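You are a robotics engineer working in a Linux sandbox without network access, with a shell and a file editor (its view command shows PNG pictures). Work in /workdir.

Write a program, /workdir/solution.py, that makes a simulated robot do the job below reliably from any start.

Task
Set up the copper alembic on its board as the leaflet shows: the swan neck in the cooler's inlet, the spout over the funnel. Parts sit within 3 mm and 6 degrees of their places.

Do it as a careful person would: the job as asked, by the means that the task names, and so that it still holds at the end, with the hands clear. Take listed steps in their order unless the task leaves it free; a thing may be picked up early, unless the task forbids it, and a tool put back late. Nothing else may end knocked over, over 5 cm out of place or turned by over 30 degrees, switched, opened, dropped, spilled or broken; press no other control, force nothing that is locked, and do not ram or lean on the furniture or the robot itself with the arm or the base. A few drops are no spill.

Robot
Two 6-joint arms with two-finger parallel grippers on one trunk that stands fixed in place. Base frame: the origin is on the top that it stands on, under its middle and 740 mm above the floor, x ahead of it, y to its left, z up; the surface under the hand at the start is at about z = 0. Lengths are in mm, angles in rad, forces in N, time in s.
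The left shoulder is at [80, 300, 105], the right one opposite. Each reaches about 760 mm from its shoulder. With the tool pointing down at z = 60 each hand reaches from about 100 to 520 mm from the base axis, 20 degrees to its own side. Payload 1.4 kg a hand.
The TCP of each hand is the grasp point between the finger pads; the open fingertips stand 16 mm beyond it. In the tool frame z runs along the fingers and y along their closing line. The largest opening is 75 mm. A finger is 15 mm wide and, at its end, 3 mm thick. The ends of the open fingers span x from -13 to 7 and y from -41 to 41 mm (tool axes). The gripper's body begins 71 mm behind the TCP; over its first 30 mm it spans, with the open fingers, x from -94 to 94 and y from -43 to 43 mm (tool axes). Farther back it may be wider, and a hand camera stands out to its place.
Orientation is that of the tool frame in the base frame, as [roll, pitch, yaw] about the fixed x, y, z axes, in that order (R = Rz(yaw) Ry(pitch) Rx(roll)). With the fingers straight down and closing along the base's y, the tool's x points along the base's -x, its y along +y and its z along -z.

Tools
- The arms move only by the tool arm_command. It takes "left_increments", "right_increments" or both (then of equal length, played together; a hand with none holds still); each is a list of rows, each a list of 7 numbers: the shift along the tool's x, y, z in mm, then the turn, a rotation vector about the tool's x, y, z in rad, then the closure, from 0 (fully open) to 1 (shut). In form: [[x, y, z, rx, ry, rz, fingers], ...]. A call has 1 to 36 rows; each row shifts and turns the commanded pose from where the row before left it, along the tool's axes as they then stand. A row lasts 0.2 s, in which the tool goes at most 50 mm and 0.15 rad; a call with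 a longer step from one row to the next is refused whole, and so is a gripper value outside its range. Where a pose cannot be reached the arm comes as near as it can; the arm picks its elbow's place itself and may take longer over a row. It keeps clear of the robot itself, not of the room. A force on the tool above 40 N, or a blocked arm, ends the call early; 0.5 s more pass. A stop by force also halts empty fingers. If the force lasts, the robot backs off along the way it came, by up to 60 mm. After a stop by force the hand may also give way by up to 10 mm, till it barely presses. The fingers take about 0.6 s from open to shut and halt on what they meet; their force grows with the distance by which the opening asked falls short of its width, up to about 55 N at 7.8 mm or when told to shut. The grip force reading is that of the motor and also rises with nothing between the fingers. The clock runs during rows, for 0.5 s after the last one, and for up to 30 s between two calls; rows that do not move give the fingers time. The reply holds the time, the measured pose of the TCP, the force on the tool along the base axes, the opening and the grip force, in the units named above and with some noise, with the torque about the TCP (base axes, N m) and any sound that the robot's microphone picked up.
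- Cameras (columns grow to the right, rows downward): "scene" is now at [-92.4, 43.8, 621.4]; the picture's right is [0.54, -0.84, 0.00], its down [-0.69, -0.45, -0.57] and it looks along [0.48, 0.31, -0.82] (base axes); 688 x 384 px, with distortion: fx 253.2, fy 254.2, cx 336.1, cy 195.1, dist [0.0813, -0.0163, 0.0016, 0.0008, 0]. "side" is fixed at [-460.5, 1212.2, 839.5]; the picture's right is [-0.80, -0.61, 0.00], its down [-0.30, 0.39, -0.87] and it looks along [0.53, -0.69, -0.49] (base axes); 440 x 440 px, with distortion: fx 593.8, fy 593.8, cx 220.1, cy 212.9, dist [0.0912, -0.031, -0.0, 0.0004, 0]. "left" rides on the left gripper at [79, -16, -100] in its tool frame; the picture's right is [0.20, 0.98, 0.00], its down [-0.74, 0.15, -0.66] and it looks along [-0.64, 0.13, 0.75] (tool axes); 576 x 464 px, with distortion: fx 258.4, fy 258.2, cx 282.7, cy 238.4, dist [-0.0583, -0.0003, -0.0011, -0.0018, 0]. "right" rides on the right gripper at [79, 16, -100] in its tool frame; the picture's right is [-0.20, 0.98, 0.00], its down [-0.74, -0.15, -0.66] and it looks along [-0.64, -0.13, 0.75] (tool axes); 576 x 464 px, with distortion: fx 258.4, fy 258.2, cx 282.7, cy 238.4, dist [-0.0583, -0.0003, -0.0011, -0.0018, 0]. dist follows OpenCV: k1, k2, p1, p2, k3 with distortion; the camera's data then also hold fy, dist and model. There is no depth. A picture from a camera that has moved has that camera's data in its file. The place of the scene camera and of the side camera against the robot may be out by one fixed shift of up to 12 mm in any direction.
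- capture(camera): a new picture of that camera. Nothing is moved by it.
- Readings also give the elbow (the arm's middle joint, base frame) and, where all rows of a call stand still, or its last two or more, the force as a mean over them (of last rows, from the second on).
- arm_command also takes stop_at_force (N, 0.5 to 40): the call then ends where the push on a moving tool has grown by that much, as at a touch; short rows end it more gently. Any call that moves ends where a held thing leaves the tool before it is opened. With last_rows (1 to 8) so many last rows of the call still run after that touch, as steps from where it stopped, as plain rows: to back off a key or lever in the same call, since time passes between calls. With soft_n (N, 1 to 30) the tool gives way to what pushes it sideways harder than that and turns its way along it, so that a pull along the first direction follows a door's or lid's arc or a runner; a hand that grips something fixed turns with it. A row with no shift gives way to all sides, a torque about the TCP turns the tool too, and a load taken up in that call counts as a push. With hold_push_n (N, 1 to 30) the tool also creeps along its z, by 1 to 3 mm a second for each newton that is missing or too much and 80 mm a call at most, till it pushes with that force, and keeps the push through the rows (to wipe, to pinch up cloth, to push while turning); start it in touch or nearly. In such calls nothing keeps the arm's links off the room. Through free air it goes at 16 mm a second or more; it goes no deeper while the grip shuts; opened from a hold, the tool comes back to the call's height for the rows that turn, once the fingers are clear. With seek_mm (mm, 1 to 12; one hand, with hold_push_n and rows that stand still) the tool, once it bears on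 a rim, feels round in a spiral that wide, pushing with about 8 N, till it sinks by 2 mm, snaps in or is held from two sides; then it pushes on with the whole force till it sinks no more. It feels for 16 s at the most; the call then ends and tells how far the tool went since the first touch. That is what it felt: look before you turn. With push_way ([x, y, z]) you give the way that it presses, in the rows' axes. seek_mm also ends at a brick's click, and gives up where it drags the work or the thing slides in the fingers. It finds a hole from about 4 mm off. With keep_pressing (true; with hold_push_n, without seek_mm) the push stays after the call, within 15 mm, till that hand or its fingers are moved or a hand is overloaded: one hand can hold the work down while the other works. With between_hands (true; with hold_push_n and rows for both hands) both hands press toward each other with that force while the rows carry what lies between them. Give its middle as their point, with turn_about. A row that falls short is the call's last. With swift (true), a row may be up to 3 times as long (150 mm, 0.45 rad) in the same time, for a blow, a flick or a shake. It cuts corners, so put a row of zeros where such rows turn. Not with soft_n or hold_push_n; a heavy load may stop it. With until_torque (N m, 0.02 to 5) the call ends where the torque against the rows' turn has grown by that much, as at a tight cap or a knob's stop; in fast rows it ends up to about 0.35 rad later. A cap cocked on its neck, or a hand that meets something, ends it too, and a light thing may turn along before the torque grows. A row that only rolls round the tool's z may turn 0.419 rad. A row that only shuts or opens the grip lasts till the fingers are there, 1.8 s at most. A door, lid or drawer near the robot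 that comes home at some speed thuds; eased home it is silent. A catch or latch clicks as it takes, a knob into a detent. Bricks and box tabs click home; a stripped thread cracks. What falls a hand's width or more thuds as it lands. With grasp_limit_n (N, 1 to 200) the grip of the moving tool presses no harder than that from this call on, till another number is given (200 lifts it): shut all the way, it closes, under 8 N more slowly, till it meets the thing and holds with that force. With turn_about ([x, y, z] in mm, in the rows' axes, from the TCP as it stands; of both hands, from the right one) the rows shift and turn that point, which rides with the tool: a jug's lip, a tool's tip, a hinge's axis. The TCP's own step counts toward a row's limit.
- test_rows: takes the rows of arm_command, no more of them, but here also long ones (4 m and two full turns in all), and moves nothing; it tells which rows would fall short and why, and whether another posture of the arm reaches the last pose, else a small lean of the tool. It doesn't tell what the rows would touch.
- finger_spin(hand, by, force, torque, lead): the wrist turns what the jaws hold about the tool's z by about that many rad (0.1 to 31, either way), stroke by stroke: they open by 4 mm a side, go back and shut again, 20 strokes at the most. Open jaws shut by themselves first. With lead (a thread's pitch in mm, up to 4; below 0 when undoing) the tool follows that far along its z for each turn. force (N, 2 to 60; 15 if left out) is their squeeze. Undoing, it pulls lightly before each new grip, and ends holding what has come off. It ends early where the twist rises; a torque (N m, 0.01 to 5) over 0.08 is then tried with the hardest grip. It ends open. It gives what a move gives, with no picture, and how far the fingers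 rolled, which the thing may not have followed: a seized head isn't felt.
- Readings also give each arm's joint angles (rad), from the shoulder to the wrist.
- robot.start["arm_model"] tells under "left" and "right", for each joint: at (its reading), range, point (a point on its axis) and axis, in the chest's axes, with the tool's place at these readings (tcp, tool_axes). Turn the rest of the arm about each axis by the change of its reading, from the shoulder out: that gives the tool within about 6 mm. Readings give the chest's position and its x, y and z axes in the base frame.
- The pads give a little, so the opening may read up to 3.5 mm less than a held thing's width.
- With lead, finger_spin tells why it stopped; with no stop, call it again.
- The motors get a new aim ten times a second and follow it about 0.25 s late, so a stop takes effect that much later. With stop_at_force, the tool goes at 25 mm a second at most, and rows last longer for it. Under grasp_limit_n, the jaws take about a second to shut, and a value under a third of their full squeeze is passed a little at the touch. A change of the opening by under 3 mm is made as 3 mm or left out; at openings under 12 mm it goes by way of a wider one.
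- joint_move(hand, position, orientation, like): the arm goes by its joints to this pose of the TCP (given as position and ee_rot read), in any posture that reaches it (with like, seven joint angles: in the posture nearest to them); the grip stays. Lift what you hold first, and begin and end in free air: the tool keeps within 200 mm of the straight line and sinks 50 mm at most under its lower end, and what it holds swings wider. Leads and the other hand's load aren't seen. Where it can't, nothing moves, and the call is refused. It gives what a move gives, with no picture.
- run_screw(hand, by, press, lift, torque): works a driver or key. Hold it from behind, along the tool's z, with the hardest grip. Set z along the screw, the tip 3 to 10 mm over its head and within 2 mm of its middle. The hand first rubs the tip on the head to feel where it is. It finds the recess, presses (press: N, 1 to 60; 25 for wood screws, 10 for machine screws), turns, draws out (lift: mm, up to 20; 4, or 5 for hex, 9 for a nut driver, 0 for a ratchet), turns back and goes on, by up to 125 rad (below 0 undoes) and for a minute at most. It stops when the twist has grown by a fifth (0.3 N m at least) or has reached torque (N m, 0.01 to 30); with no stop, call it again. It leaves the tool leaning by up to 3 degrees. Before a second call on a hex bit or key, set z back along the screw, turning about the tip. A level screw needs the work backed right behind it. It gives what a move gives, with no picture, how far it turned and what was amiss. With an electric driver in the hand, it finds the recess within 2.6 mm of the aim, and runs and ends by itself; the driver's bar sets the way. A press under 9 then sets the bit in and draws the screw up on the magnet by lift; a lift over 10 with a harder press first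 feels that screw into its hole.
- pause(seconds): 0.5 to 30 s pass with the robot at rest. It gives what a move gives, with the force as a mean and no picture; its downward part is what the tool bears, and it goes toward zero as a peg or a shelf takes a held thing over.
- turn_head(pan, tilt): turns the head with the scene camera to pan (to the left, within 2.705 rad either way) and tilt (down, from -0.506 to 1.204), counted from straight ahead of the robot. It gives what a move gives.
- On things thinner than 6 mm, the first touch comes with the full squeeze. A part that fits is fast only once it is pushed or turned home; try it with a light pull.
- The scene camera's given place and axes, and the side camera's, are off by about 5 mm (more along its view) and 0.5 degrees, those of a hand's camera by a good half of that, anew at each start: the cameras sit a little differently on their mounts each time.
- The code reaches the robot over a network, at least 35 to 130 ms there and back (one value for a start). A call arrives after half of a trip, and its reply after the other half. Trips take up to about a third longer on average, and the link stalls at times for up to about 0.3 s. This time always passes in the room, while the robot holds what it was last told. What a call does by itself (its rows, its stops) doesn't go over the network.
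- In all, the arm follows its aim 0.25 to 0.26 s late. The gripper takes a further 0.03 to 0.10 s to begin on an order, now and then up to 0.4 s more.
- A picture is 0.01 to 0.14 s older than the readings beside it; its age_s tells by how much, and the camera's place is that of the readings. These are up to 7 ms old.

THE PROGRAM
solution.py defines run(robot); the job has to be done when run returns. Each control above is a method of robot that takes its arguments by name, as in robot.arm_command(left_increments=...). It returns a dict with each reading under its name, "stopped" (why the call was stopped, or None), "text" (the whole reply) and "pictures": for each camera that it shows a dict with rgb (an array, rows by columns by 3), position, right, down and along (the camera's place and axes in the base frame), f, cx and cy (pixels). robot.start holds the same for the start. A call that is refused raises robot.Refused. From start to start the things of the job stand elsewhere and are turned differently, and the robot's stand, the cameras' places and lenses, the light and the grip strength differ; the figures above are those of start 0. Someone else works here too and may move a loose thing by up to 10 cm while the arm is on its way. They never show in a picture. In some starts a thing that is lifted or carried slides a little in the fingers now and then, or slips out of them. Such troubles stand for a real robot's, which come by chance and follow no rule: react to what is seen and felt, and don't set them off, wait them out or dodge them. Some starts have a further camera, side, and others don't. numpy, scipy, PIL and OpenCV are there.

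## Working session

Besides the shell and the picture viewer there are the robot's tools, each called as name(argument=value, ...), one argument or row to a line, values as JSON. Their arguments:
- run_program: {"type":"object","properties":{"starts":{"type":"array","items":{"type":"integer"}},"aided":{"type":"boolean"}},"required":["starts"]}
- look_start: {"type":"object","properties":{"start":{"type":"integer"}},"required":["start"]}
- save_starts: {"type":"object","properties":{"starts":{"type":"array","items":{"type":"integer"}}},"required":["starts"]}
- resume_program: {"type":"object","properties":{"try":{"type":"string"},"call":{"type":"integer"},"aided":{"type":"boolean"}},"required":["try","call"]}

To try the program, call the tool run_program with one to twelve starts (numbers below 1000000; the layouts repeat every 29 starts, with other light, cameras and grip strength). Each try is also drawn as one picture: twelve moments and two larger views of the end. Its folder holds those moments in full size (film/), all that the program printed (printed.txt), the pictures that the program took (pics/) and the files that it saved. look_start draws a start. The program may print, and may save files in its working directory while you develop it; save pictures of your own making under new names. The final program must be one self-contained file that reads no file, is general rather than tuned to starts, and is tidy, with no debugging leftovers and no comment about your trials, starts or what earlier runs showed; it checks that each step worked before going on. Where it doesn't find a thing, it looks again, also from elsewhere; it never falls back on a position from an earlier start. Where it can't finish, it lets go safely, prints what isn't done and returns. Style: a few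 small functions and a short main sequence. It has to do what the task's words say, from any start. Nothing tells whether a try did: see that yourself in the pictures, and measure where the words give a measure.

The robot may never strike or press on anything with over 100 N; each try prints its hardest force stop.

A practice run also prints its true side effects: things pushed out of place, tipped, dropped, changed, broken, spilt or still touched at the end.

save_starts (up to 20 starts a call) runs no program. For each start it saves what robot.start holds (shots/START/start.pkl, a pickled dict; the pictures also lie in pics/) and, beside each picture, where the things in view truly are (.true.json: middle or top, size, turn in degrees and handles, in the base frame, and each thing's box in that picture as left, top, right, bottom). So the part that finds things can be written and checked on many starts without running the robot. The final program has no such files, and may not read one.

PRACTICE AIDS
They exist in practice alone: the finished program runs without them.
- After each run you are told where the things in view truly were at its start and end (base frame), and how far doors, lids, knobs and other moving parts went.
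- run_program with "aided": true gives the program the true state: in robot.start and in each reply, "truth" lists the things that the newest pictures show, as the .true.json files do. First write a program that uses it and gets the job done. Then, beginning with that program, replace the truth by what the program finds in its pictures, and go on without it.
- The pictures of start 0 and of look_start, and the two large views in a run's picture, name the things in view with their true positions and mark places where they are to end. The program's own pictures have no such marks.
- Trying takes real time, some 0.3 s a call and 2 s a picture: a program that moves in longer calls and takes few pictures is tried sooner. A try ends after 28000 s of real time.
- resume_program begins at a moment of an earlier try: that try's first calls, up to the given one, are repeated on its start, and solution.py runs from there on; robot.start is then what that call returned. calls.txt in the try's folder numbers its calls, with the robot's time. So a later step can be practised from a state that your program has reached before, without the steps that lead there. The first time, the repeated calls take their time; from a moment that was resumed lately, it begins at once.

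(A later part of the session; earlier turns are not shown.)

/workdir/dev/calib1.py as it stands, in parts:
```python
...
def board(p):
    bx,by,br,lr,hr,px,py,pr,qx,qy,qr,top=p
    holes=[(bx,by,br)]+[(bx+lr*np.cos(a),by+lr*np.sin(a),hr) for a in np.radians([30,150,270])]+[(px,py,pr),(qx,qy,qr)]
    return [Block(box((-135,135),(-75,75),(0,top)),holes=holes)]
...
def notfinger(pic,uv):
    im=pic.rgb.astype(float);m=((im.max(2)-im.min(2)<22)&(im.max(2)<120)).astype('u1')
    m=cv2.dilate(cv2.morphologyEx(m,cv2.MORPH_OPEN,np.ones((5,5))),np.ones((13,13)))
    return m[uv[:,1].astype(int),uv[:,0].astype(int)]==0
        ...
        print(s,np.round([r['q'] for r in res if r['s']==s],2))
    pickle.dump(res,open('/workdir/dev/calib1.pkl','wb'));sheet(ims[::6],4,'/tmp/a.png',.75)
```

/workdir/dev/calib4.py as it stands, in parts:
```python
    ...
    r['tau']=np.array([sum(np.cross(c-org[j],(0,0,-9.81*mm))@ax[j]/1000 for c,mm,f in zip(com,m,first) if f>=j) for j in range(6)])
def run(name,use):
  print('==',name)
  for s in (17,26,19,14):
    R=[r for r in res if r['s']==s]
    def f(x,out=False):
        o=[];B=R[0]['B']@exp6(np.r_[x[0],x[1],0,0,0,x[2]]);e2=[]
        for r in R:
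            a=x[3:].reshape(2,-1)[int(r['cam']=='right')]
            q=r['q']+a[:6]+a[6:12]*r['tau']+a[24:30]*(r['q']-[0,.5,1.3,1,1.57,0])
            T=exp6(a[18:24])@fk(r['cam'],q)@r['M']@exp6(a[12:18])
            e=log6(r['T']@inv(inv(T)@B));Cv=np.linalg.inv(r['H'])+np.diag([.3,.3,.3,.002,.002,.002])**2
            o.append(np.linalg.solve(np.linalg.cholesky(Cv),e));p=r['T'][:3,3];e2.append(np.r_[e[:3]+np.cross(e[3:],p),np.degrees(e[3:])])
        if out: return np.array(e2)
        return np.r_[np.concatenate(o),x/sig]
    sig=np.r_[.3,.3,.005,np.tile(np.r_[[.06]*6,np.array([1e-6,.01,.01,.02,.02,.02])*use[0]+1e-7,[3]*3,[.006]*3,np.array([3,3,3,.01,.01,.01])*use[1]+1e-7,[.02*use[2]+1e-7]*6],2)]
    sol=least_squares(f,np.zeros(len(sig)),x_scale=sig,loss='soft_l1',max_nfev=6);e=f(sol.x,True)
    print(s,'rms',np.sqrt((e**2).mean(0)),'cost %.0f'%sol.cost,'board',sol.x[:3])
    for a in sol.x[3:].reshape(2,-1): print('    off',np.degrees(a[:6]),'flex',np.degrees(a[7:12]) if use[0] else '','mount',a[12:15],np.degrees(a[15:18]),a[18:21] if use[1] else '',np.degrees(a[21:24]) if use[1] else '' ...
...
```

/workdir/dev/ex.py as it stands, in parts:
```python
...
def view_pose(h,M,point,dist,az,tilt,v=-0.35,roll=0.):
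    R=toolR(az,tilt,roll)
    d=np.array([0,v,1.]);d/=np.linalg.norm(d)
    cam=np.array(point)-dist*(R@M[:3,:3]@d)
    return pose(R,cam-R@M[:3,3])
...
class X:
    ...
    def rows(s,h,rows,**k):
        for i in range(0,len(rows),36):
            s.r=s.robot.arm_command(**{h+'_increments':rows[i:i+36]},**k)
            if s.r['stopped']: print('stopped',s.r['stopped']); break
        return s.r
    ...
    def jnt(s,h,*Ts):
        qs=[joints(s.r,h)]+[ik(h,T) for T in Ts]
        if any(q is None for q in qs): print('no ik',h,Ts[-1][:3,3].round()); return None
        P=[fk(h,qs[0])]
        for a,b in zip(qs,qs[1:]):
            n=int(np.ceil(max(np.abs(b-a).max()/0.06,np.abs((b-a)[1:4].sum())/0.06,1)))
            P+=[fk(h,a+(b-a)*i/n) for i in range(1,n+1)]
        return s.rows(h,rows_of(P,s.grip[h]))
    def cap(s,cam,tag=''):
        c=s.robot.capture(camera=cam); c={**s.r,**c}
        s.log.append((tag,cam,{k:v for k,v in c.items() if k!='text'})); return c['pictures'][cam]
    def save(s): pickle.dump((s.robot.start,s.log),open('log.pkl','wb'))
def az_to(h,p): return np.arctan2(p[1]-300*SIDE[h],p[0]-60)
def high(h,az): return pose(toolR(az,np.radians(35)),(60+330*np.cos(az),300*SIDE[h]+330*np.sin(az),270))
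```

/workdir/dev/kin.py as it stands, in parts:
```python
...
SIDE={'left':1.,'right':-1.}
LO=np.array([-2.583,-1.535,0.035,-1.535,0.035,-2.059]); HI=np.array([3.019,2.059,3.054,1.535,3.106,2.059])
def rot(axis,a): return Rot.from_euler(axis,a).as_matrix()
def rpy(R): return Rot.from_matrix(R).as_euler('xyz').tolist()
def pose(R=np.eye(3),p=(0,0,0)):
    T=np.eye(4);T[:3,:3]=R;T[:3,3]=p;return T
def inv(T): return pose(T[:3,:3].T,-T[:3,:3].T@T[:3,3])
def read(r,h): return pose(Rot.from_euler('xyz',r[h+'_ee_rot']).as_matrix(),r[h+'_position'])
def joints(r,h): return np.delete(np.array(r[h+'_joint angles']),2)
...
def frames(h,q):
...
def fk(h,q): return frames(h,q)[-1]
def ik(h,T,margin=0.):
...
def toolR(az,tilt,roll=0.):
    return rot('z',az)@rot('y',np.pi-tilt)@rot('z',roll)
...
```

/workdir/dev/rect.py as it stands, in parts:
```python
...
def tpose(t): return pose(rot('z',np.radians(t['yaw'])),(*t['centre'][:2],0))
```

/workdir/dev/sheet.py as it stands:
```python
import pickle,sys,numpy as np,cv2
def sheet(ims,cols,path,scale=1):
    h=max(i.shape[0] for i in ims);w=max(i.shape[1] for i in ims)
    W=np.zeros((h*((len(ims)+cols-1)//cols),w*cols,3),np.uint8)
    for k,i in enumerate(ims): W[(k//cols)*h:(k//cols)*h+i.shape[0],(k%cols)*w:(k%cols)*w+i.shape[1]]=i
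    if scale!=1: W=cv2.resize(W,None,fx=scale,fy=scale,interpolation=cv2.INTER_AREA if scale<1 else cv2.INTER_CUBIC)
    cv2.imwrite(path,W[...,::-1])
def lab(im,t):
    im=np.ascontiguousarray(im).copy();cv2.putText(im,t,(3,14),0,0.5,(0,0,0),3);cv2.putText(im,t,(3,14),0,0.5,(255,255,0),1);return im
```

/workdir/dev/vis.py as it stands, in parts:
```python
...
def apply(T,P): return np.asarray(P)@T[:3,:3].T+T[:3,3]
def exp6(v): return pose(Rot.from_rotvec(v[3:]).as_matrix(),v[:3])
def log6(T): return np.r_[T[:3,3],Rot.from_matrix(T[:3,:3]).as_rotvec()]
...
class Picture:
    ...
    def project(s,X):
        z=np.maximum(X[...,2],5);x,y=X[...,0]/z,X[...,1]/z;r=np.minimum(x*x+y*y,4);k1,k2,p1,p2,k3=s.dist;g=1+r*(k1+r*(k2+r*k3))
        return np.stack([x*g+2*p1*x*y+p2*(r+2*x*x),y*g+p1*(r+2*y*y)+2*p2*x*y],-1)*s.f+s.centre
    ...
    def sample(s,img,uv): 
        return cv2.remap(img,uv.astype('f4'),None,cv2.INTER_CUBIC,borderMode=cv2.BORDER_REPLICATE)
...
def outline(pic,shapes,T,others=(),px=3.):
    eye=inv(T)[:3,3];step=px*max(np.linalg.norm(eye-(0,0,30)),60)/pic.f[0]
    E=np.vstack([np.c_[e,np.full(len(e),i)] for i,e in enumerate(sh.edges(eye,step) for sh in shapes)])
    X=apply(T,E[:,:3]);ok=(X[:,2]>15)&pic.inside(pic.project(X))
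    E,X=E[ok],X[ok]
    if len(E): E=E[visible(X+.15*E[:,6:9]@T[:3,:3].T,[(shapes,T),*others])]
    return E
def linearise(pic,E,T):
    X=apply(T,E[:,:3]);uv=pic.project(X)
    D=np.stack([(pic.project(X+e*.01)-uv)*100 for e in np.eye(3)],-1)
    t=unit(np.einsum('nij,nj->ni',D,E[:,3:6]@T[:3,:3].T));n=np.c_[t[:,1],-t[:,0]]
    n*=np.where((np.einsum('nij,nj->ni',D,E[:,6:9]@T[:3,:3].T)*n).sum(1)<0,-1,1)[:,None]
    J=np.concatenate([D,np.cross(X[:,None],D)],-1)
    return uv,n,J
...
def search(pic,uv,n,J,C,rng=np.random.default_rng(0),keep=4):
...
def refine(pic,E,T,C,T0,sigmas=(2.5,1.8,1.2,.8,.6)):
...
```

```bash
cd /workdir/dev; python3 - <<'E'
s=open('kin.py').read()
s=s.replace("def rot(axis,a): return Rot.from_euler(axis,a).as_matrix()","""def rot(axis,a):
    i='xyz'.index(axis);j,k=(i+1)%3,(i+2)%3;R=np.eye(3);R[j,j]=R[k,k]=np.cos(a);R[k,j]=np.sin(a);R[j,k]=-R[k,j];return R""")
open('kin.py','w').write(s)
s=open('calib4.py').read()
s=s.replace("sol=least_squares(f,np.zeros(len(sig)),x_scale=sig,loss='soft_l1',max_nfev=6);e=f(sol.x,True)","sol=gn(f,sig);e=f(sol.x,True)")
s=s.replace("def run(","""class S: pass
def gn(f,sig):
    x=np.zeros(len(sig))
    for it in range(4):
        r=f(x)
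        if it<2: J=np.array([(f(x+e*sig*.01)-r)*100 if g>1e-5 else np.r_[np.zeros(len(r)-len(x)),e] for e,g in zip(np.eye(len(x)),sig)]).T
        w=np.ones(len(r)) if it<2 else 1/np.sqrt(1+r*r/4)
        x=x-sig*np.linalg.lstsq(J*w[:,None],r*w,rcond=None)[0]
    s=S();s.x=x;s.cost=(f(x)**2).sum();return s
def run(""")
open('calib4.py','w').write(s)
E
export OMP_NUM_THREADS=1 OPENBLAS_NUM_THREADS=1; time python3 calib4.py
```

```text
== offsets
17 rms [0.94 0.82 0.64 0.14 0.18 0.12] cost 2832 board [14.25 -0.65 -0.04]
    off [ 1.98 -0.21  0.62 -2.09  0.04  4.74] flex  mount [ 1.54  1.94 -0.88] [-0.57  0.41  0.21]   
    off [-2.45  0.6   0.2   3.47  0.67 -3.51] flex  mount [ 0.02 -0.29  5.67] [-0.36 -0.19 -0.23]   
26 rms [0.94 1.07 0.8  0.19 0.13 0.15] cost 1514 board [-1.43 -8.24  0.02]
    off [ 0.41  0.78  0.29  3.51  2.   -3.27] flex  mount [-1.27 -1.3   3.39] [0.14 0.76 0.72]   
    off [ 0.67  0.12  0.62  1.21  0.32 -0.96] flex  mount [ 0.84 -1.48 -4.1 ] [-0.26 -0.24 -0.28]   
19 rms [1.17 0.82 0.61 0.14 0.19 0.09] cost 1032 board [-2.85 -6.5  -0.01]
    off [ 1.71  0.46 -0.31 -2.57  2.98  4.3 ] flex  mount [-1.69 -1.77 -5.18] [-0.63  0.11  0.15]   
    off [-0.31  0.06  0.21 -0.47  1.01  1.13] flex  mount [ 1.89 -2.62 -2.2 ] [-0.4  -0.13 -0.17]   
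14 rms [0.86 0.51 0.47 0.15 0.11 0.09] cost 993 board [-4.54  6.29 -0.02]
    off [ 1.01 -0.26  0.25  1.1   0.63 -0.13] flex  mount [ 0.4  -2.07  5.45] [0.22 0.07 0.05]   
    off [-1.49  0.07  0.86  3.15 -0.86  0.03] flex  mount [ 1.99 -4.52  5.4 ] [-0.27  0.11  0.01]   
== flex
17 rms [0.9  0.89 0.62 0.14 0.17 0.14] cost 2142 board [11.89 -0.12 -0.04]
    off [ 1.73 -0.43  1.46 -2.23  0.07  4.74] flex [ 0.   -0.09  0.    0.04 -0.  ] mount [ 1.78  2.36 -1.54] [-0.58  0.37  0.19]   
    off [-2.32  1.17 -1.09  3.38  0.59 -3.59] flex [-0.03  0.15  0.18 -0.99 -0.  ] mount [ 0.19 -0.42  6.01] [-0.21 -0.24 -0.3 ]   
26 rms [0.95 1.   0.69 0.2  0.12 0.15] cost 1354 board [-0.59 -7.87  0.02]
    off [ 0.49  1.39 -1.23  3.56  2.02 -3.34] flex [-0.05  0.17  0.63  0.05 -0.  ] mount [-0.89 -2.54  4.21] [0.09 0.74 0.69]   
    off [ 0.52 -0.06  0.34  1.03  0.31 -0.95] flex [ 0.02  0.06  0.26 -0.68 -0.  ] mount [ 1.01 -1.53 -4.43] [-0.16 -0.26 -0.31]   
19 rms [1.18 0.81 0.59 0.15 0.18 0.1 ] cost 900 board [-1.51 -6.01 -0.01]
    off [ 1.65  0.15  0.32 -2.68  2.99  4.36] flex [ 0.02 -0.07  0.2   0.35 -0.  ] mount [-1.86 -1.81 -5.61] [-0.71  0.1   0.16]   
    off [-0.13  0.08  1.07 -0.73  0.99  1.19] flex [ 0.   -0.15  0.31 -0.19 -0.  ] mount [ 2.19 -2.49 -2.21] [-0.41 -0.16 -0.2 ]   
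14 rms [0.85 0.46 0.52 0.14 0.12 0.1 ] cost 979 board [-1.97  7.56 -0.02]
    off [ 0.84 -1.05  1.34  0.76  0.65 -0.1 ] flex [ 0.07 -0.06  0.25  0.51 -0.  ] mount [ 0.5  -0.9   4.19] [0.12 0.04 0.02]   
    off [-1.17  0.09  0.59  3.09 -0.87  0.12] flex [ 0.01  0.03  0.   -0.33  0.  ] mount [ 2.34 -4.42  5.71] [-0.2   0.04 -0.04]   
== all
17 rms [0.68 0.33 0.46 0.09 0.12 0.09] cost 217 board [ 0.02 -0.01 -0.  ]
    off [ 0.3  -0.11  0.02 -1.7  -0.44  5.29] flex [ 0.08  0.07  0.07  0.27 -0.  ] mount [ 2.29  2.17 -0.77] [-0.26  0.29  0.1 ] [-2.04  1.92 -3.88] [ 0.06 -1.39  0.49] [-0.26 -0.65 -0.21 -0.26 -0.37 -0.09]
    off [-1.38  0.02 -0.01  3.42  0.5  -3.45] flex [ 0.04  0.03  0.4  -0.15  0.  ] mount [-0.6   0.21  3.25] [-0.59 -0.1  -0.11] [ 8.29  0.56 -3.68] [-0.41 -0.02  1.51] [-0.58 -0.22  0.24  0.58 -0.34 -0.01]
26 rms [0.67 0.37 0.38 0.08 0.13 0.1 ] cost 202 board [ 0.02 -0.05  0.  ]
    off [-0.16 -0.03  0.99  2.77  1.57 -3.41] flex [0.03 0.03 0.69 0.13 0.  ] mount [ 1.59 -1.39 -0.5 ] [0.12 0.28 0.21] [ 9.05 -0.03 -4.41] [ 0.59 -0.78 -1.69] [-1.43 -0.22  0.04  1.02 -0.4  -0.49]
    off [-0.84  0.39  1.36  1.01  0.1  -0.98] flex [ 0.02 -0.16  0.24 -0.45 -0.  ] mount [ 0.17 -2.46 -3.79] [-0.15 -0.09 -0.11] [ 2.2   1.53 -0.41] [-0.17 -0.47  0.47] [-0.12  0.44  0.73  0.13 -0.08  0.06]
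19 rms [0.84 0.26 0.36 0.05 0.11 0.05] cost 143 board [-0.02 -0.03 -0.  ]
    off [ 1.57  0.66 -0.71 -2.83  2.5   4.55] flex [0.06 0.11 0.16 0.1  0.  ] mount [-0.28 -2.25 -2.56] [-0.07 -0.19 -0.2 ] [-3.55  0.3  -0.71] [-0.21 -1.55  0.62] [-0.   -0.27 -0.05 -0.3  -0.27 -0.27]
    off [ 0.32  0.07  0.65 -0.47  0.86  1.15] flex [ 0.05 -0.04  0.26  0.11 -0.  ] mount [ 1.22 -1.72 -2.84] [-0.28  0.   -0.04] [-0.91  1.56 -1.76] [ 0.11 -0.75 -0.11] [-0.54 -0.15 -0.12 -0.16 -0.7  -0.04]
14 rms [0.66 0.3  0.35 0.09 0.1  0.08] cost 213 board [ 0.02  0.04 -0.  ]
    off [-0.1  -0.26  0.8   0.4   0.62 -0.08] flex [ 0.01 -0.02  0.44  0.22 -0.  ] mount [ 0.66 -1.61  4.85] [ 0.18  0.01 -0.01] [ 1.15 -0.57  0.73] [ 0.1  -0.   -0.24] [-0.32  0.72  0.37  0.65 -0.06 -0.14]
    off [-1.51 -0.38  0.88  3.22 -1.1   0.34] flex [ 0.06  0.07  0.32  0.52 -0.  ] mount [ 1.8  -3.67  4.35] [-0.35  0.21  0.11] [11.02 -0.8  -2.39] [ 0.13 -0.74  1.37] [-0.47 -0.19 -0.2   0.4  -0.57  0.08]
real	0m10.164s
user	0m9.987s
sys	0m0.176s
```

```bash
cd /workdir
cat > solution.py <<'E'
import sys; sys.path.insert(0,'/workdir/dev')
from ex import *
def up(h): return fk(h,np.array([0,-0.7,1.3,0.9,np.pi/2,0]))
def run(robot):
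    x=X(robot)
    rng=np.random.default_rng(1)
    for h in SIDE: x.jnt(h,high(h,0),up(h))
    x.r=robot.turn_head(pan=0,tilt=0.9); x.cap('scene','survey')
    for h in SIDE:
        n=0
        for k in range(20000):
            b=np.array([t for t in x.r['truth'] if t['name']=='still board'][0]['centre'])
            pt=b+np.r_[rng.uniform(-50,50,2),10]
            a=az_to(h,pt)+rng.uniform(-1.3,1.3)
            T=view_pose(h,x.M[h],pt,rng.uniform(180,300),a,rng.uniform(-0.2,1.0),rng.uniform(-0.6,-0.3),rng.uniform(-0.3,0.3))
            q=ik(h,T,0.06)
            if q is None or T[2,3]<165 or T[0,3]>470 or T[0,3]<150 or (T@x.M[h])[2,3]<165 or q[1]<-0.5: continue
            q0=joints(x.r,h)
            P=[fk(h,q0+(q-q0)*u) for u in np.linspace(0,1,20)]
            if min(min(p[2,3],(p@x.M[h])[2,3]) for p in P)<155 or max(p[0,3] for p in P)>490 or min(p[0,3] for p in P)<120: continue
            x.jnt(h,T); x.rows(h,[[0]*7]); x.cap(h,'board'); n+=1
            if n>=12: break
        x.jnt(h,high(h,-.9*SIDE[h]),pose(toolR(-.9*SIDE[h],-0.05),(200,120*SIDE[h],150)))
        for g in (0,.33,.66,1,0):
            x.grip[h]=g; x.rows(h,[[0]*6+[g]]*2); x.cap(h,'fingers')
        x.jnt(h,high(h,0),up(h))
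    x.jnt('right',pose(toolR(1.1,1.2),(200,-40,330)))
    for T in (pose(toolR(-0.4,1.0),(430,100,300)),pose(toolR(-0.4,1.0,1.5),(430,100,300)),pose(toolR(-0.4,1.0,-1.5),(430,100,300)),pose(toolR(-0.3,.4),(350,130,230))):
        x.jnt('left',T); x.cap('right','hand'); x.cap('scene','hand')
    x.jnt('right',pose(toolR(1.1,.6),(230,-80,300)));x.cap('right','hand')
    x.save()
E
```

```text
(no output)
```

run_program(
  starts=[17],
  aided=true,
)

```text
start 17: the program ran to its end; ended at 193 s after 116 calls; force stops 0; side effects: none; picture: runs/009_start17/film.png
truly, at the start (base frame, mm): still board middle [381.0, 44.0, 12.0], turned -87.0 degrees; spirit burner middle [148.0, 53.0, 26.0], turned -167.0 degrees; burner tripod middle [195.0, 204.0, 40.0], turned 93.0 degrees; copper pot middle [229.0, 356.0, 46.0], turned 177.0 degrees; herb sieve middle [409.0, 294.0, 21.0], turned 8.0 degrees; herb column middle [539.0, 267.0, 31.0], turned -167.0 degrees; cooler pillar middle [386.0, -349.0, 84.0], turned -82.0 degrees; receiver bottle middle [401.0, -422.0, 30.0], turned 140.0 degrees; small funnel middle [191.0, -244.0, 42.0], turned -80.0 degrees; coil cooler middle [283.0, -316.0, 50.0], turned 1.0 degrees; swan neck helmet middle [530.0, -381.0, 30.0], turned -81.0 degrees; still thermometer middle [201.0, -303.0, 58.0], turned -80.0 degrees; helmet rest middle [379.0, -294.0, 20.0], turned -82.0 degrees; stepped side middle [430.0, 465.0, 92.0], turned 180.0 degrees; stepped side middle [495.0, 465.0, 92.0], turned 180.0 degrees; essence phial middle [369.0, 465.0, 38.0], turned -90.0 degrees
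truly, at the end (base frame, mm): still board middle [381.0, 44.0, 12.0], turned -87.0 degrees; spirit burner middle [148.0, 53.0, 26.0], turned -167.0 degrees; burner tripod middle [195.0, 204.0, 40.0], turned 93.0 degrees; copper pot middle [229.0, 356.0, 46.0], turned 177.0 degrees; herb sieve middle [409.0, 294.0, 21.0], turned 8.0 degrees; herb column middle [539.0, 267.0, 31.0], turned -167.0 degrees; cooler pillar middle [386.0, -349.0, 84.0], turned -82.0 degrees; receiver bottle middle [401.0, -422.0, 30.0], turned 140.0 degrees; small funnel middle [191.0, -244.0, 42.0], turned -80.0 degrees; coil cooler middle [283.0, -316.0, 50.0], turned 1.0 degrees; swan neck helmet middle [530.0, -381.0, 30.0], turned -81.0 degrees; still thermometer middle [201.0, -303.0, 58.0], turned -80.0 degrees; leaflet middle [589.0, -30.0, 133.0], turned -90.0 degrees; glass rest middle [196.0, -274.0, 20.0], turned -80.0 degrees; helmet rest middle [379.0, -294.0, 20.0], turned -82.0 degrees; stepped side middle [430.0, 465.0, 92.0], turned 180.0 degrees
```

```bash
cd /workdir; python3 - <<'E'
import sys,glob;sys.path.insert(0,'dev')
from sheet import *
f=sorted(glob.glob('runs/*_start17/log.pkl'))[-1];print(f)
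st,log=pickle.load(open(f,'rb'))
F=[(i,c) for i,(tag,cam,c) in enumerate(log) if tag=='fingers'];print([(i,c['left_width'],c['right_width']) for i,c in F])
ims=[log[i][2]['pictures']['left']['rgb'][150:] for i in (13,16)]
ims=[cv2.resize((255*(i/255.)**.6).astype('u1'),None,fx=2,fy=2,interpolation=cv2.INTER_CUBIC) for i in ims]
for im in ims:
    for x in range(0,576,50): cv2.line(im,(2*x,0),(2*x,8),(255,0,0));cv2.putText(im,str(x),(2*x,20),0,.4,(255,0,0))
    for y in range(200,464,50): cv2.line(im,(0,2*(y-150)),(8,2*(y-150)),(255,0,0));cv2.putText(im,str(y),(10,2*(y-150)),0,.4,(255,0,0))
sheet(ims,1,'/tmp/a.png')
sheet([c['pictures'][cam]['rgb'] for tag,cam,c in log if tag=='hand'][:8],4,'/tmp/b.png',.7)
E
```

```text
runs/009_start17/log.pkl
[(13, 74.9, 74.9), (14, 50.0, 74.9), (15, 25.9, 74.9), (16, 0.0, 74.9), (17, 74.9, 74.9), (30, 74.9, 74.9), (31, 74.9, 50.0), (32, 74.9, 25.9), (33, 74.9, 0.0), (34, 74.9, 74.9)]
```

View /tmp/a.png

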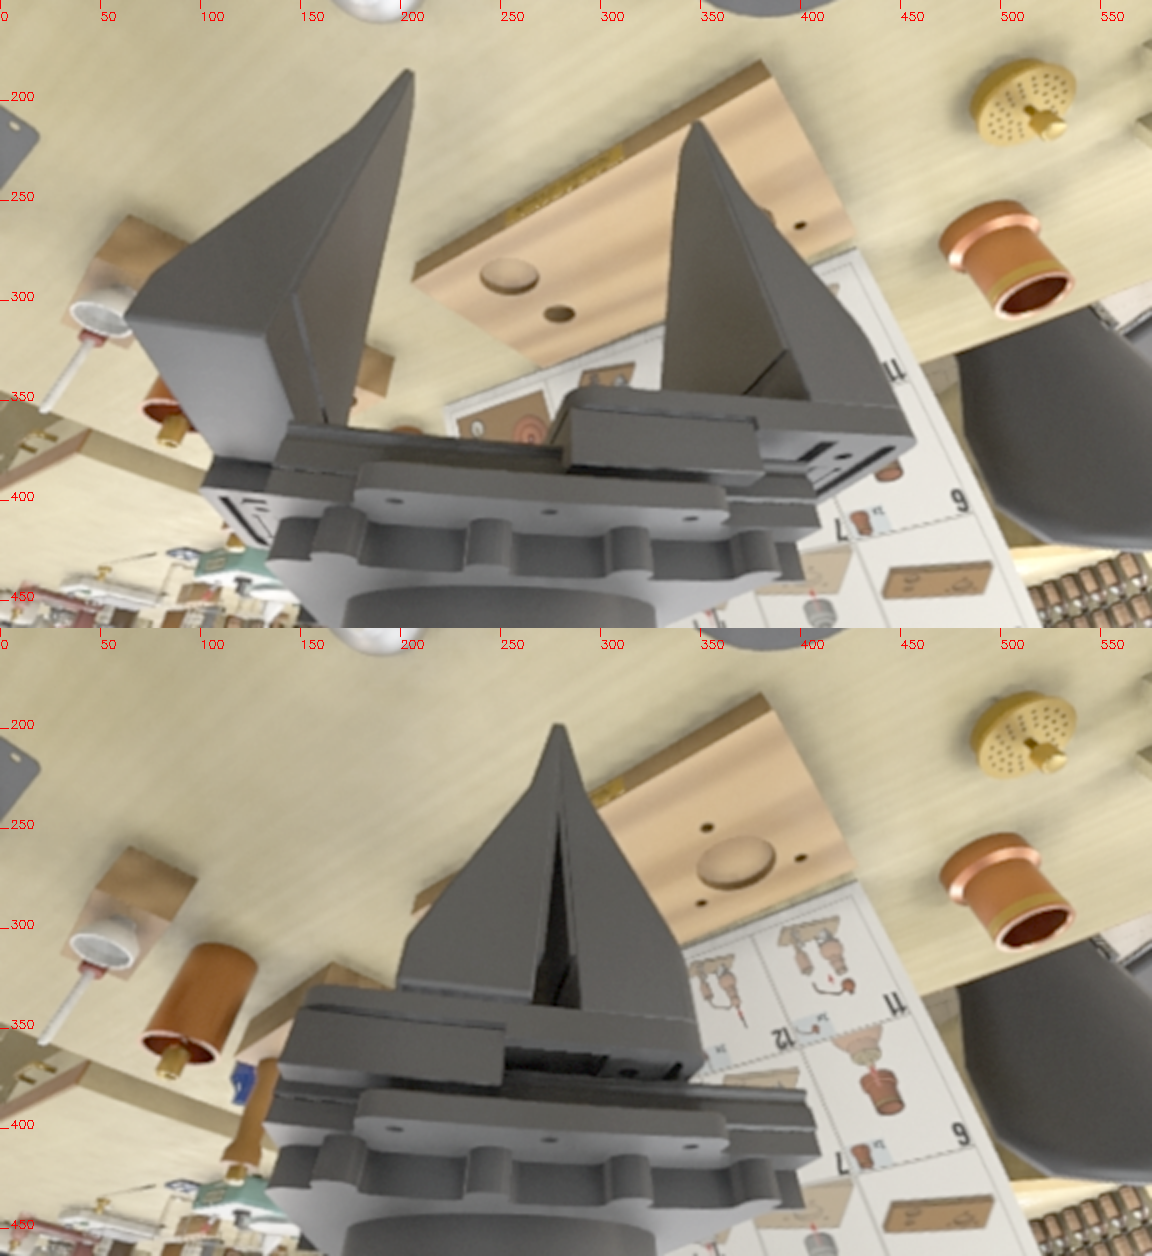

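View /tmp/b.png

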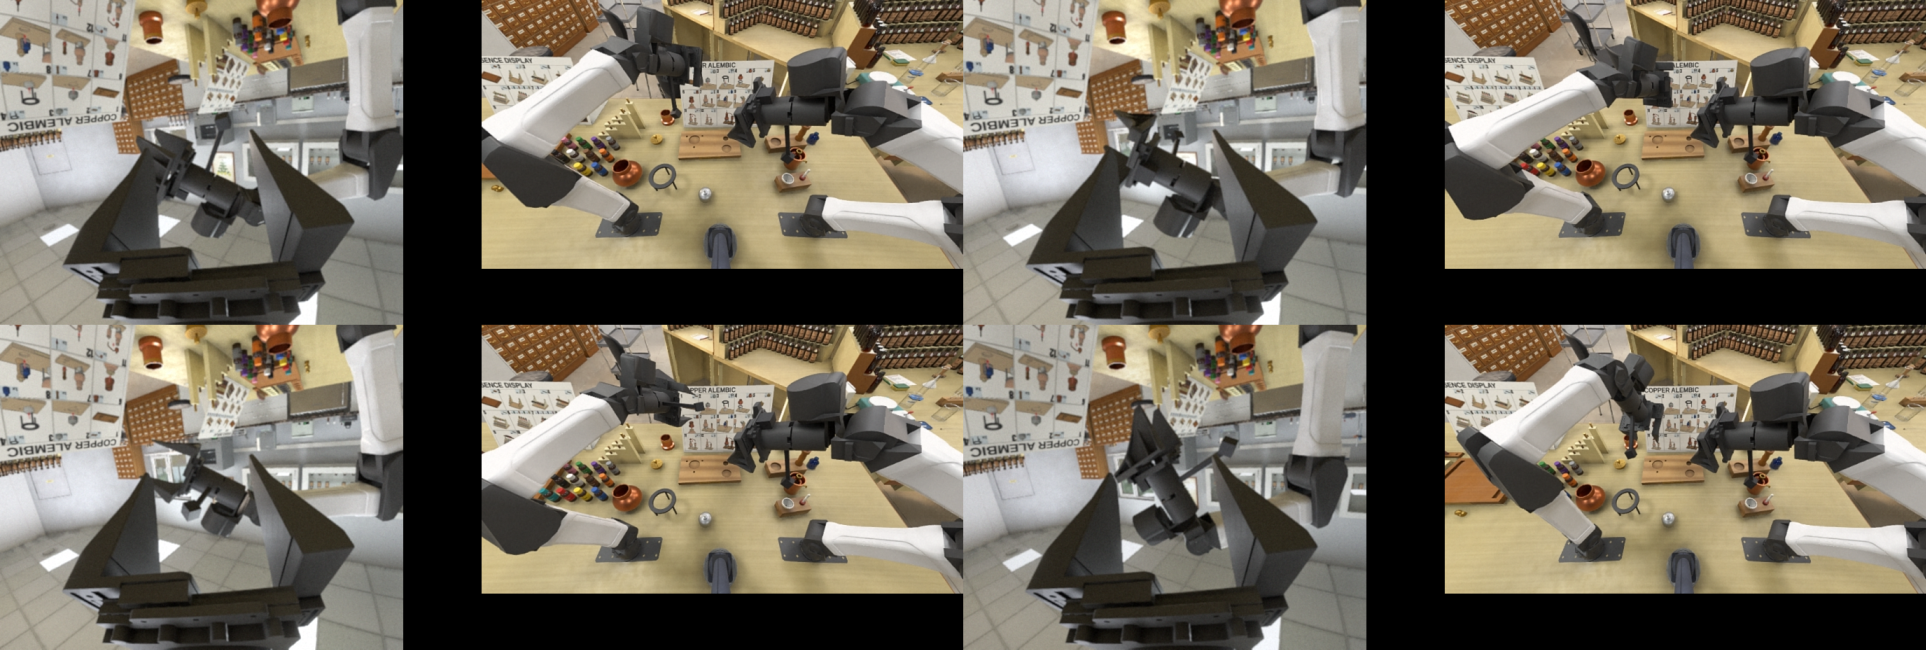

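```bash
cd /workdir/dev; cat > est.py <<'E'
from vis import *
def adj(T):
    A=np.zeros((6,6));A[:3,:3]=A[3:,3:]=T[:3,:3];A[:3,3:]=np.cross(T[:3,3],T[:3,:3].T).T;return A
N=520
ARM_SIGMA=np.r_[6,3,3,.008,.016,.016, .025,.012,.016,.05,.03,.07, .001,.001,.004,.005, [.005]*6]
JITTER=np.array([.0012,.001,.001,.002,.002,.003])
def gravity_torque(h,F):
    masses=[(1,(0,0,130),1.5),(2,(-50,0,120),1.),(3,(0,0,60),.8),(5,(-44,0,-110),.8)]
    axes=[F[1][:3,1],F[2][:3,1],F[3][:3,1],F[4][:3,0]*-SIDE[h]]
    return np.array([sum(np.cross(apply(F[k],c)-F[j+1][:3,3],(0,0,-.00981*m))@a for k,c,m in masses if k>j) for j,a in enumerate(axes)])
class Fit:
    def __init__(s):
        s.x=np.zeros(N);s.sigma=np.ones(N);s.n=0;s.jit=s.new(JITTER);s.H0=np.zeros((N,N));s.g0=np.zeros(N);s.shots=[];s.C=np.diag(s.sigma**2)
    def new(s,sigma):
        i=np.arange(s.n,s.n+len(sigma));s.n+=len(sigma);s.sigma[i]=sigma
        if hasattr(s,'C'): s.C[i,i]=s.sigma[i]**2
        return i
    def block(s,shot,last):
        Js,rs,Hs=[],[],[];keep=s.x[s.jit].copy()
        if not last: s.x[s.jit]=0
        for place,T,H in shot['seen']:
            P,J=relative(shot['cam'],place,shot['q']);Js.append(J);rs.append(log6(T@inv(P))+J@s.x);Hs.append(H)
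        s.x[s.jit]=keep
        J,r,W=np.vstack(Js),np.concatenate(rs),block_diag(*Hs)
        if not last:
            K=W@J[:,s.jit];W=W-K@np.linalg.solve(np.diag(JITTER**-2)+J[:,s.jit].T@K,K.T);J[:,s.jit]=0
        c=np.where(np.abs(J).sum(0)>0)[0];J=J[:,c]
        return c,J.T@W@J,J.T@W@r
    def solve(s,iters=1):
        while len(s.shots)>getattr(s,'lag',16):
            sh=s.shots.pop(0)
            if sh['seen']:
                c,H,g=s.block(sh,False);s.H0[np.ix_(c,c)]+=H;s.g0[c]+=g
        for it in range(iters):
            Hs,gs=s.H0+np.diag(s.sigma**-2),s.g0.copy()
            for sh in s.shots:
                if sh['seen']:
                    c,H,g=s.block(sh,sh is s.shots[-1]);Hs[np.ix_(c,c)]+=H;gs[c]+=g
            n=s.n;s.C[:n,:n]=np.linalg.inv(Hs[:n,:n]);s.x[:n]=s.C[:n,:n]@gs[:n]
from scipy.linalg import block_diag
class Place:
    def __init__(s,fit,parent,T,sigma): s.fit,s.parent,s.T0,s.i=fit,parent,T,fit.new(sigma)
    def local(s): return s.T0@exp6(s.fit.x[s.i])
    def chain(s,q=None):
        P,J=s.parent.chain(q) if s.parent else (np.eye(4),np.zeros((6,N)))
        T=P@s.local();J[:,s.i]+=adj(pose((P@s.T0)[:3,:3],T[:3,3]));return T,J
class Tool:
    def __init__(s,fit,h): s.fit,s.h,s.i=fit,h,fit.new(ARM_SIGMA);s.foot=pose(p=(60,300*SIDE[h],0))
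    def base(s): return s.foot@exp6(s.fit.x[s.i[:6]])@inv(s.foot)
    def bend(s,q):
        return np.c_[np.eye(6),np.eye(6)[:,1:5]*gravity_torque(s.h,frames(s.h,q)),np.diag(q-[0,.5,1.3,1,1.57,0])]
    def chain(s,q):
        q=q[s.h];G=s.bend(q);x=s.fit.x;B=s.base()
        F=[B@f for f in frames(s.h,q+G@x[s.i[6:]]+x[s.fit.jit])];k=-SIDE[s.h]
        ax=np.array([k*F[0][:3,2],F[1][:3,1],F[2][:3,1],F[3][:3,1],k*F[4][:3,0],k*F[5][:3,2]])
        S=np.c_[np.cross([f[:3,3] for f in F[:5]+F[4:5]],ax),ax].T
        J=np.zeros((6,N));J[:,s.i[:6]]=adj(s.foot);J[:,s.i[6:]]=S@G;J[:,s.fit.jit]=S
        return F[5],J
def relative(cam,place,q):
    (C,Jc),(P,Jp)=cam.chain(q),place.chain(q);Ci=inv(C)
    return Ci@P,adj(Ci)@(Jp-Jc)
def floor_info(H,T,sig=(.15,.15,.15,.002,.002,.002)):
    A=adj(T);S=A@np.diag(sig)**2@A.T+np.outer(np.r_[T[:3,3],0,0,0],np.r_[T[:3,3],0,0,0])*.002**2
    W=np.linalg.solve(np.eye(6)+H@S,H);return (W+W.T)/2
def track(pic,shapes,T0,C,others=(),mask=None):
    def edges(T):
        E=outline(pic,shapes,T,others)
        return E[mask(linearise(pic,E,T)[0])] if mask and len(E) else E
    E=edges(T0)
    if len(E)<20: return 0,T0,None,E
    uv,n,J=linearise(pic,E,T0);C=C+np.diag([.1,.1,.1,1e-4,1e-4,1e-4])**2
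    wide=np.sqrt(np.einsum('nij,jk,nik->n',J,C,J).mean())
    starts=[exp6(d)@T0 for d in search(pic,uv,n,J,C,keep=3)[0]] if wide>1.5 else [T0]
    out=[]
    for T in starts:
        for rep in range(2 if wide>4 else 1):
            E=edges(T)
            if len(E)<20: break
            T,w,r,H=refine(pic,E,T,C,T0)
        else: out.append((w.sum()/E[:,11].sum(),T,H,E))
    return max(out,key=lambda o:o[0]) if out else (0,T0,None,E)
E
cat > replay.py <<'E'
from est import *; from calib1 import notfinger,board; from rect import tpose; from sheet import *
np.set_printoptions(suppress=True,linewidth=200,precision=2)
BOARD=board([-70,20,26,42,4.2,75,20,12.3,75,-37,21,23])
def calibrate(path,verbose=False):
    st,log=pickle.load(open(path,'rb'));fit=Fit();fit.lag=100
    tools={h:Tool(fit,h) for h in SIDE}
    cams={h:Place(fit,tools[h],inv(read(st,h))@Picture(st['pictures'][h]).T,[3,3,3,.005,.005,.005]) for h in SIDE}
    last=None;out=[]
    for tag,cam,c in log:
        if cam=='scene': out.append(None);continue
        pic=Picture(c['pictures'][cam]);q={h:ik(h,read(c,h),-1) for h in SIDE};t=[t for t in c['truth'] if t['name']=='still board'][0]
        if t['centre']!=last: B=Place(fit,None,tpose(t),[.3,.3,.01,1e-4,1e-4,.005]);last=t['centre']
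        shot=dict(cam=cams[cam],q=q,seen=[]);fit.shots.append(shot);fit.solve()
        T0,J=relative(cams[cam],B,q)
        if np.linalg.norm(T0[:3,3])<480 and T0[2,3]>60:
            qual,T,H,E=track(pic,BOARD,T0,J@fit.C@J.T,mask=lambda uv:notfinger(pic,uv))
            d=log6(T@inv(T0))
            if verbose: print(tag,cam,'%.2f'%qual,len(E),(T-T0)[:3,3],np.degrees(d[3:]))
            if qual>.45 and len(E)>100: shot['seen'].append((B,T,floor_info(H,T)));fit.solve(2)
        out.append(shot)
    fit.shots.append(dict(seen=[]));fit.solve(2)
    return st,log,fit,tools,cams,out
if __name__=='__main__':
    st,log,fit,tools,cams,out=calibrate('/workdir/runs/009_start17/log.pkl',True)
    for h in SIDE: print(cams[h].local()[:3,3],np.sqrt(np.diag(fit.C))[cams[h].i[:3]])
    ims=[]
    def rect(pic,Tct,y,xr,zr,k):
        X,Z=np.meshgrid(np.arange(*xr,1/k),np.arange(*zr,1/k));uv=pic.project(apply(Tct,np.stack([X,0*X+y,Z],-1)))
        im=(255*(np.clip(pic.sample(pic.img,uv),0,255)/255)**.6).astype('u1')
        for x in range(xr[0],xr[1],10):
            for z in range(zr[0],zr[1],10): cv2.circle(im,(int((x-xr[0])*k),int((z-zr[0])*k)),1 if x%50 or z%50 else 2,(255,0,0) if x or z else (0,255,0),-1)
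        return im
    for i,h,y in ((13,'left',37.5),(30,'right',-37.5)):
        ims.append(rect(Picture(log[i][2]['pictures'][h]),inv(cams[h].local()),y,(-100,30),(-90,30),4))
    for i,(tag,cam,c) in enumerate(log):
        if tag=='hand' and cam=='right' and i in (35,41):
            q=out[i]['q'];T=inv(cams['right'].chain(q)[0])@tools['left'].chain(q)[0];print(i,inv(T)[:3,3])
            ims.append(rect(Picture(c['pictures'][cam]),T,0,(-140,120),(-210,30),2))
    sheet(ims,2,'/tmp/a.png')
E
export OMP_NUM_THREADS=1 OPENBLAS_NUM_THREADS=1; time python3 replay.py
```

```text
board left 0.65 199 [ 7.15 -4.05 -2.91] [ 1.46 -4.69  3.26]
board left 0.71 251 [ 0.56 -3.8  -3.  ] [ 0.36  0.03 -0.23]
board left 0.71 221 [-1.18 -0.39  0.95] [ 0.08 -0.06 -0.15]
board left 0.72 277 [-0.94  0.32  0.99] [ 0.01 -0.17  0.04]
board left 0.68 304 [0.99 0.29 1.2 ] [-0.17  0.11  0.03]
board left 0.68 308 [0.82 0.05 0.11] [ 0.16  0.19 -0.26]
board left 0.67 294 [0.26 0.12 0.59] [ 0.07  0.03 -0.05]
board left 0.63 338 [ 0.99 -1.04 -0.43] [ 0.17  0.1  -0.1 ]
board left 0.64 305 [-0.76 -0.5  -0.41] [ 0.05 -0.06 -0.12]
board left 0.67 308 [-0.58  0.1   0.14] [ 0.01 -0.1   0.01]
board left 0.66 295 [-0.03  0.22  0.36] [-0.    0.07 -0.14]
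board left 0.66 315 [ 0.51  0.23 -0.04] [-0.03  0.11 -0.09]
fingers left 0.63 184 [-0.93 -1.36 -0.98] [ 0.16 -0.19  0.14]
fingers left 0.65 178 [-0.3  -1.22 -0.62] [ 0.17 -0.09  0.05]
fingers left 0.68 168 [-1.27 -0.48 -0.28] [ 0.07 -0.2   0.07]
fingers left 0.70 140 [ 0.23 -0.4   0.05] [ 0.06  0.03 -0.1 ]
fingers left 0.62 182 [ 0.02 -0.02 -0.25] [ 0.02 -0.02  0.06]
board right 0.66 271 [ 8.5  17.08  4.99] [-3.56 -2.44  0.88]
board right 0.63 334 [ 5.37 -3.78 -4.77] [0.38 0.18 0.82]
board right 0.64 327 [-2.06  1.16  0.2 ] [-0.31 -0.33  0.17]
board right 0.58 342 [ 1.21 -0.53 -0.56] [-0.    0.14  0.02]
board right 0.70 289 [-0.89 -0.85 -3.04] [ 0.21  0.16 -0.11]
board right 0.65 259 [-2.21  0.12 -0.85] [-0.   -0.21 -0.02]
board right 0.65 323 [ 1.25 -0.36  0.58] [ 0.01  0.11 -0.03]
board right 0.65 282 [0.78 0.24 0.72] [-0.07  0.08  0.02]
board right 0.67 264 [-1.04 -0.57 -1.39] [-0.05 -0.05  0.06]
board right 0.64 346 [ 0.52  0.6  -0.03] [-0.12 -0.01 -0.05]
board right 0.65 305 [-0.13  0.18  0.35] [-0.09 -0.01  0.02]
board right 0.63 318 [-2.28 -0.05  0.54] [ 0.03 -0.28  0.02]
fingers right 0.64 233 [ 1.93 -3.48  0.73] [ 0.41  0.22 -0.08]
fingers right 0.64 149 [ 0.41 -1.13  0.2 ] [0.13 0.04 0.01]
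fingers right 0.60 56 [ 0.08 -0.35  0.14] [0.04 0.   0.03]
fingers right 0.56 68 [ 0.39 -0.21 -0.21] [-0.    0.06 -0.08]
fingers right 0.63 231 [ 0.23 -0.5   0.47] [ 0.06  0.03 -0.02]
hand right 0.00 0 [0. 0. 0.] [0. 0. 0.]
hand right 0.00 0 [0. 0. 0.] [0. 0. 0.]
hand right 0.00 0 [0. 0. 0.] [0. 0. 0.]
hand right 0.00 0 [0. 0. 0.] [0. 0. 0.]
hand right 0.62 252 [-1.21  1.08  0.91] [-0.15 -0.15  0.05]
[  79.79  -13.87 -100.98] [0.83 1.05 0.86]
[ 75.37  16.01 -98.17] [0.73 1.05 0.76]
35 [ 123.6  -323.88 -116.76]
41 [ 104.23 -313.85  -85.51]
real	0m9.602s
user	0m9.625s
sys	0m0.243s
```

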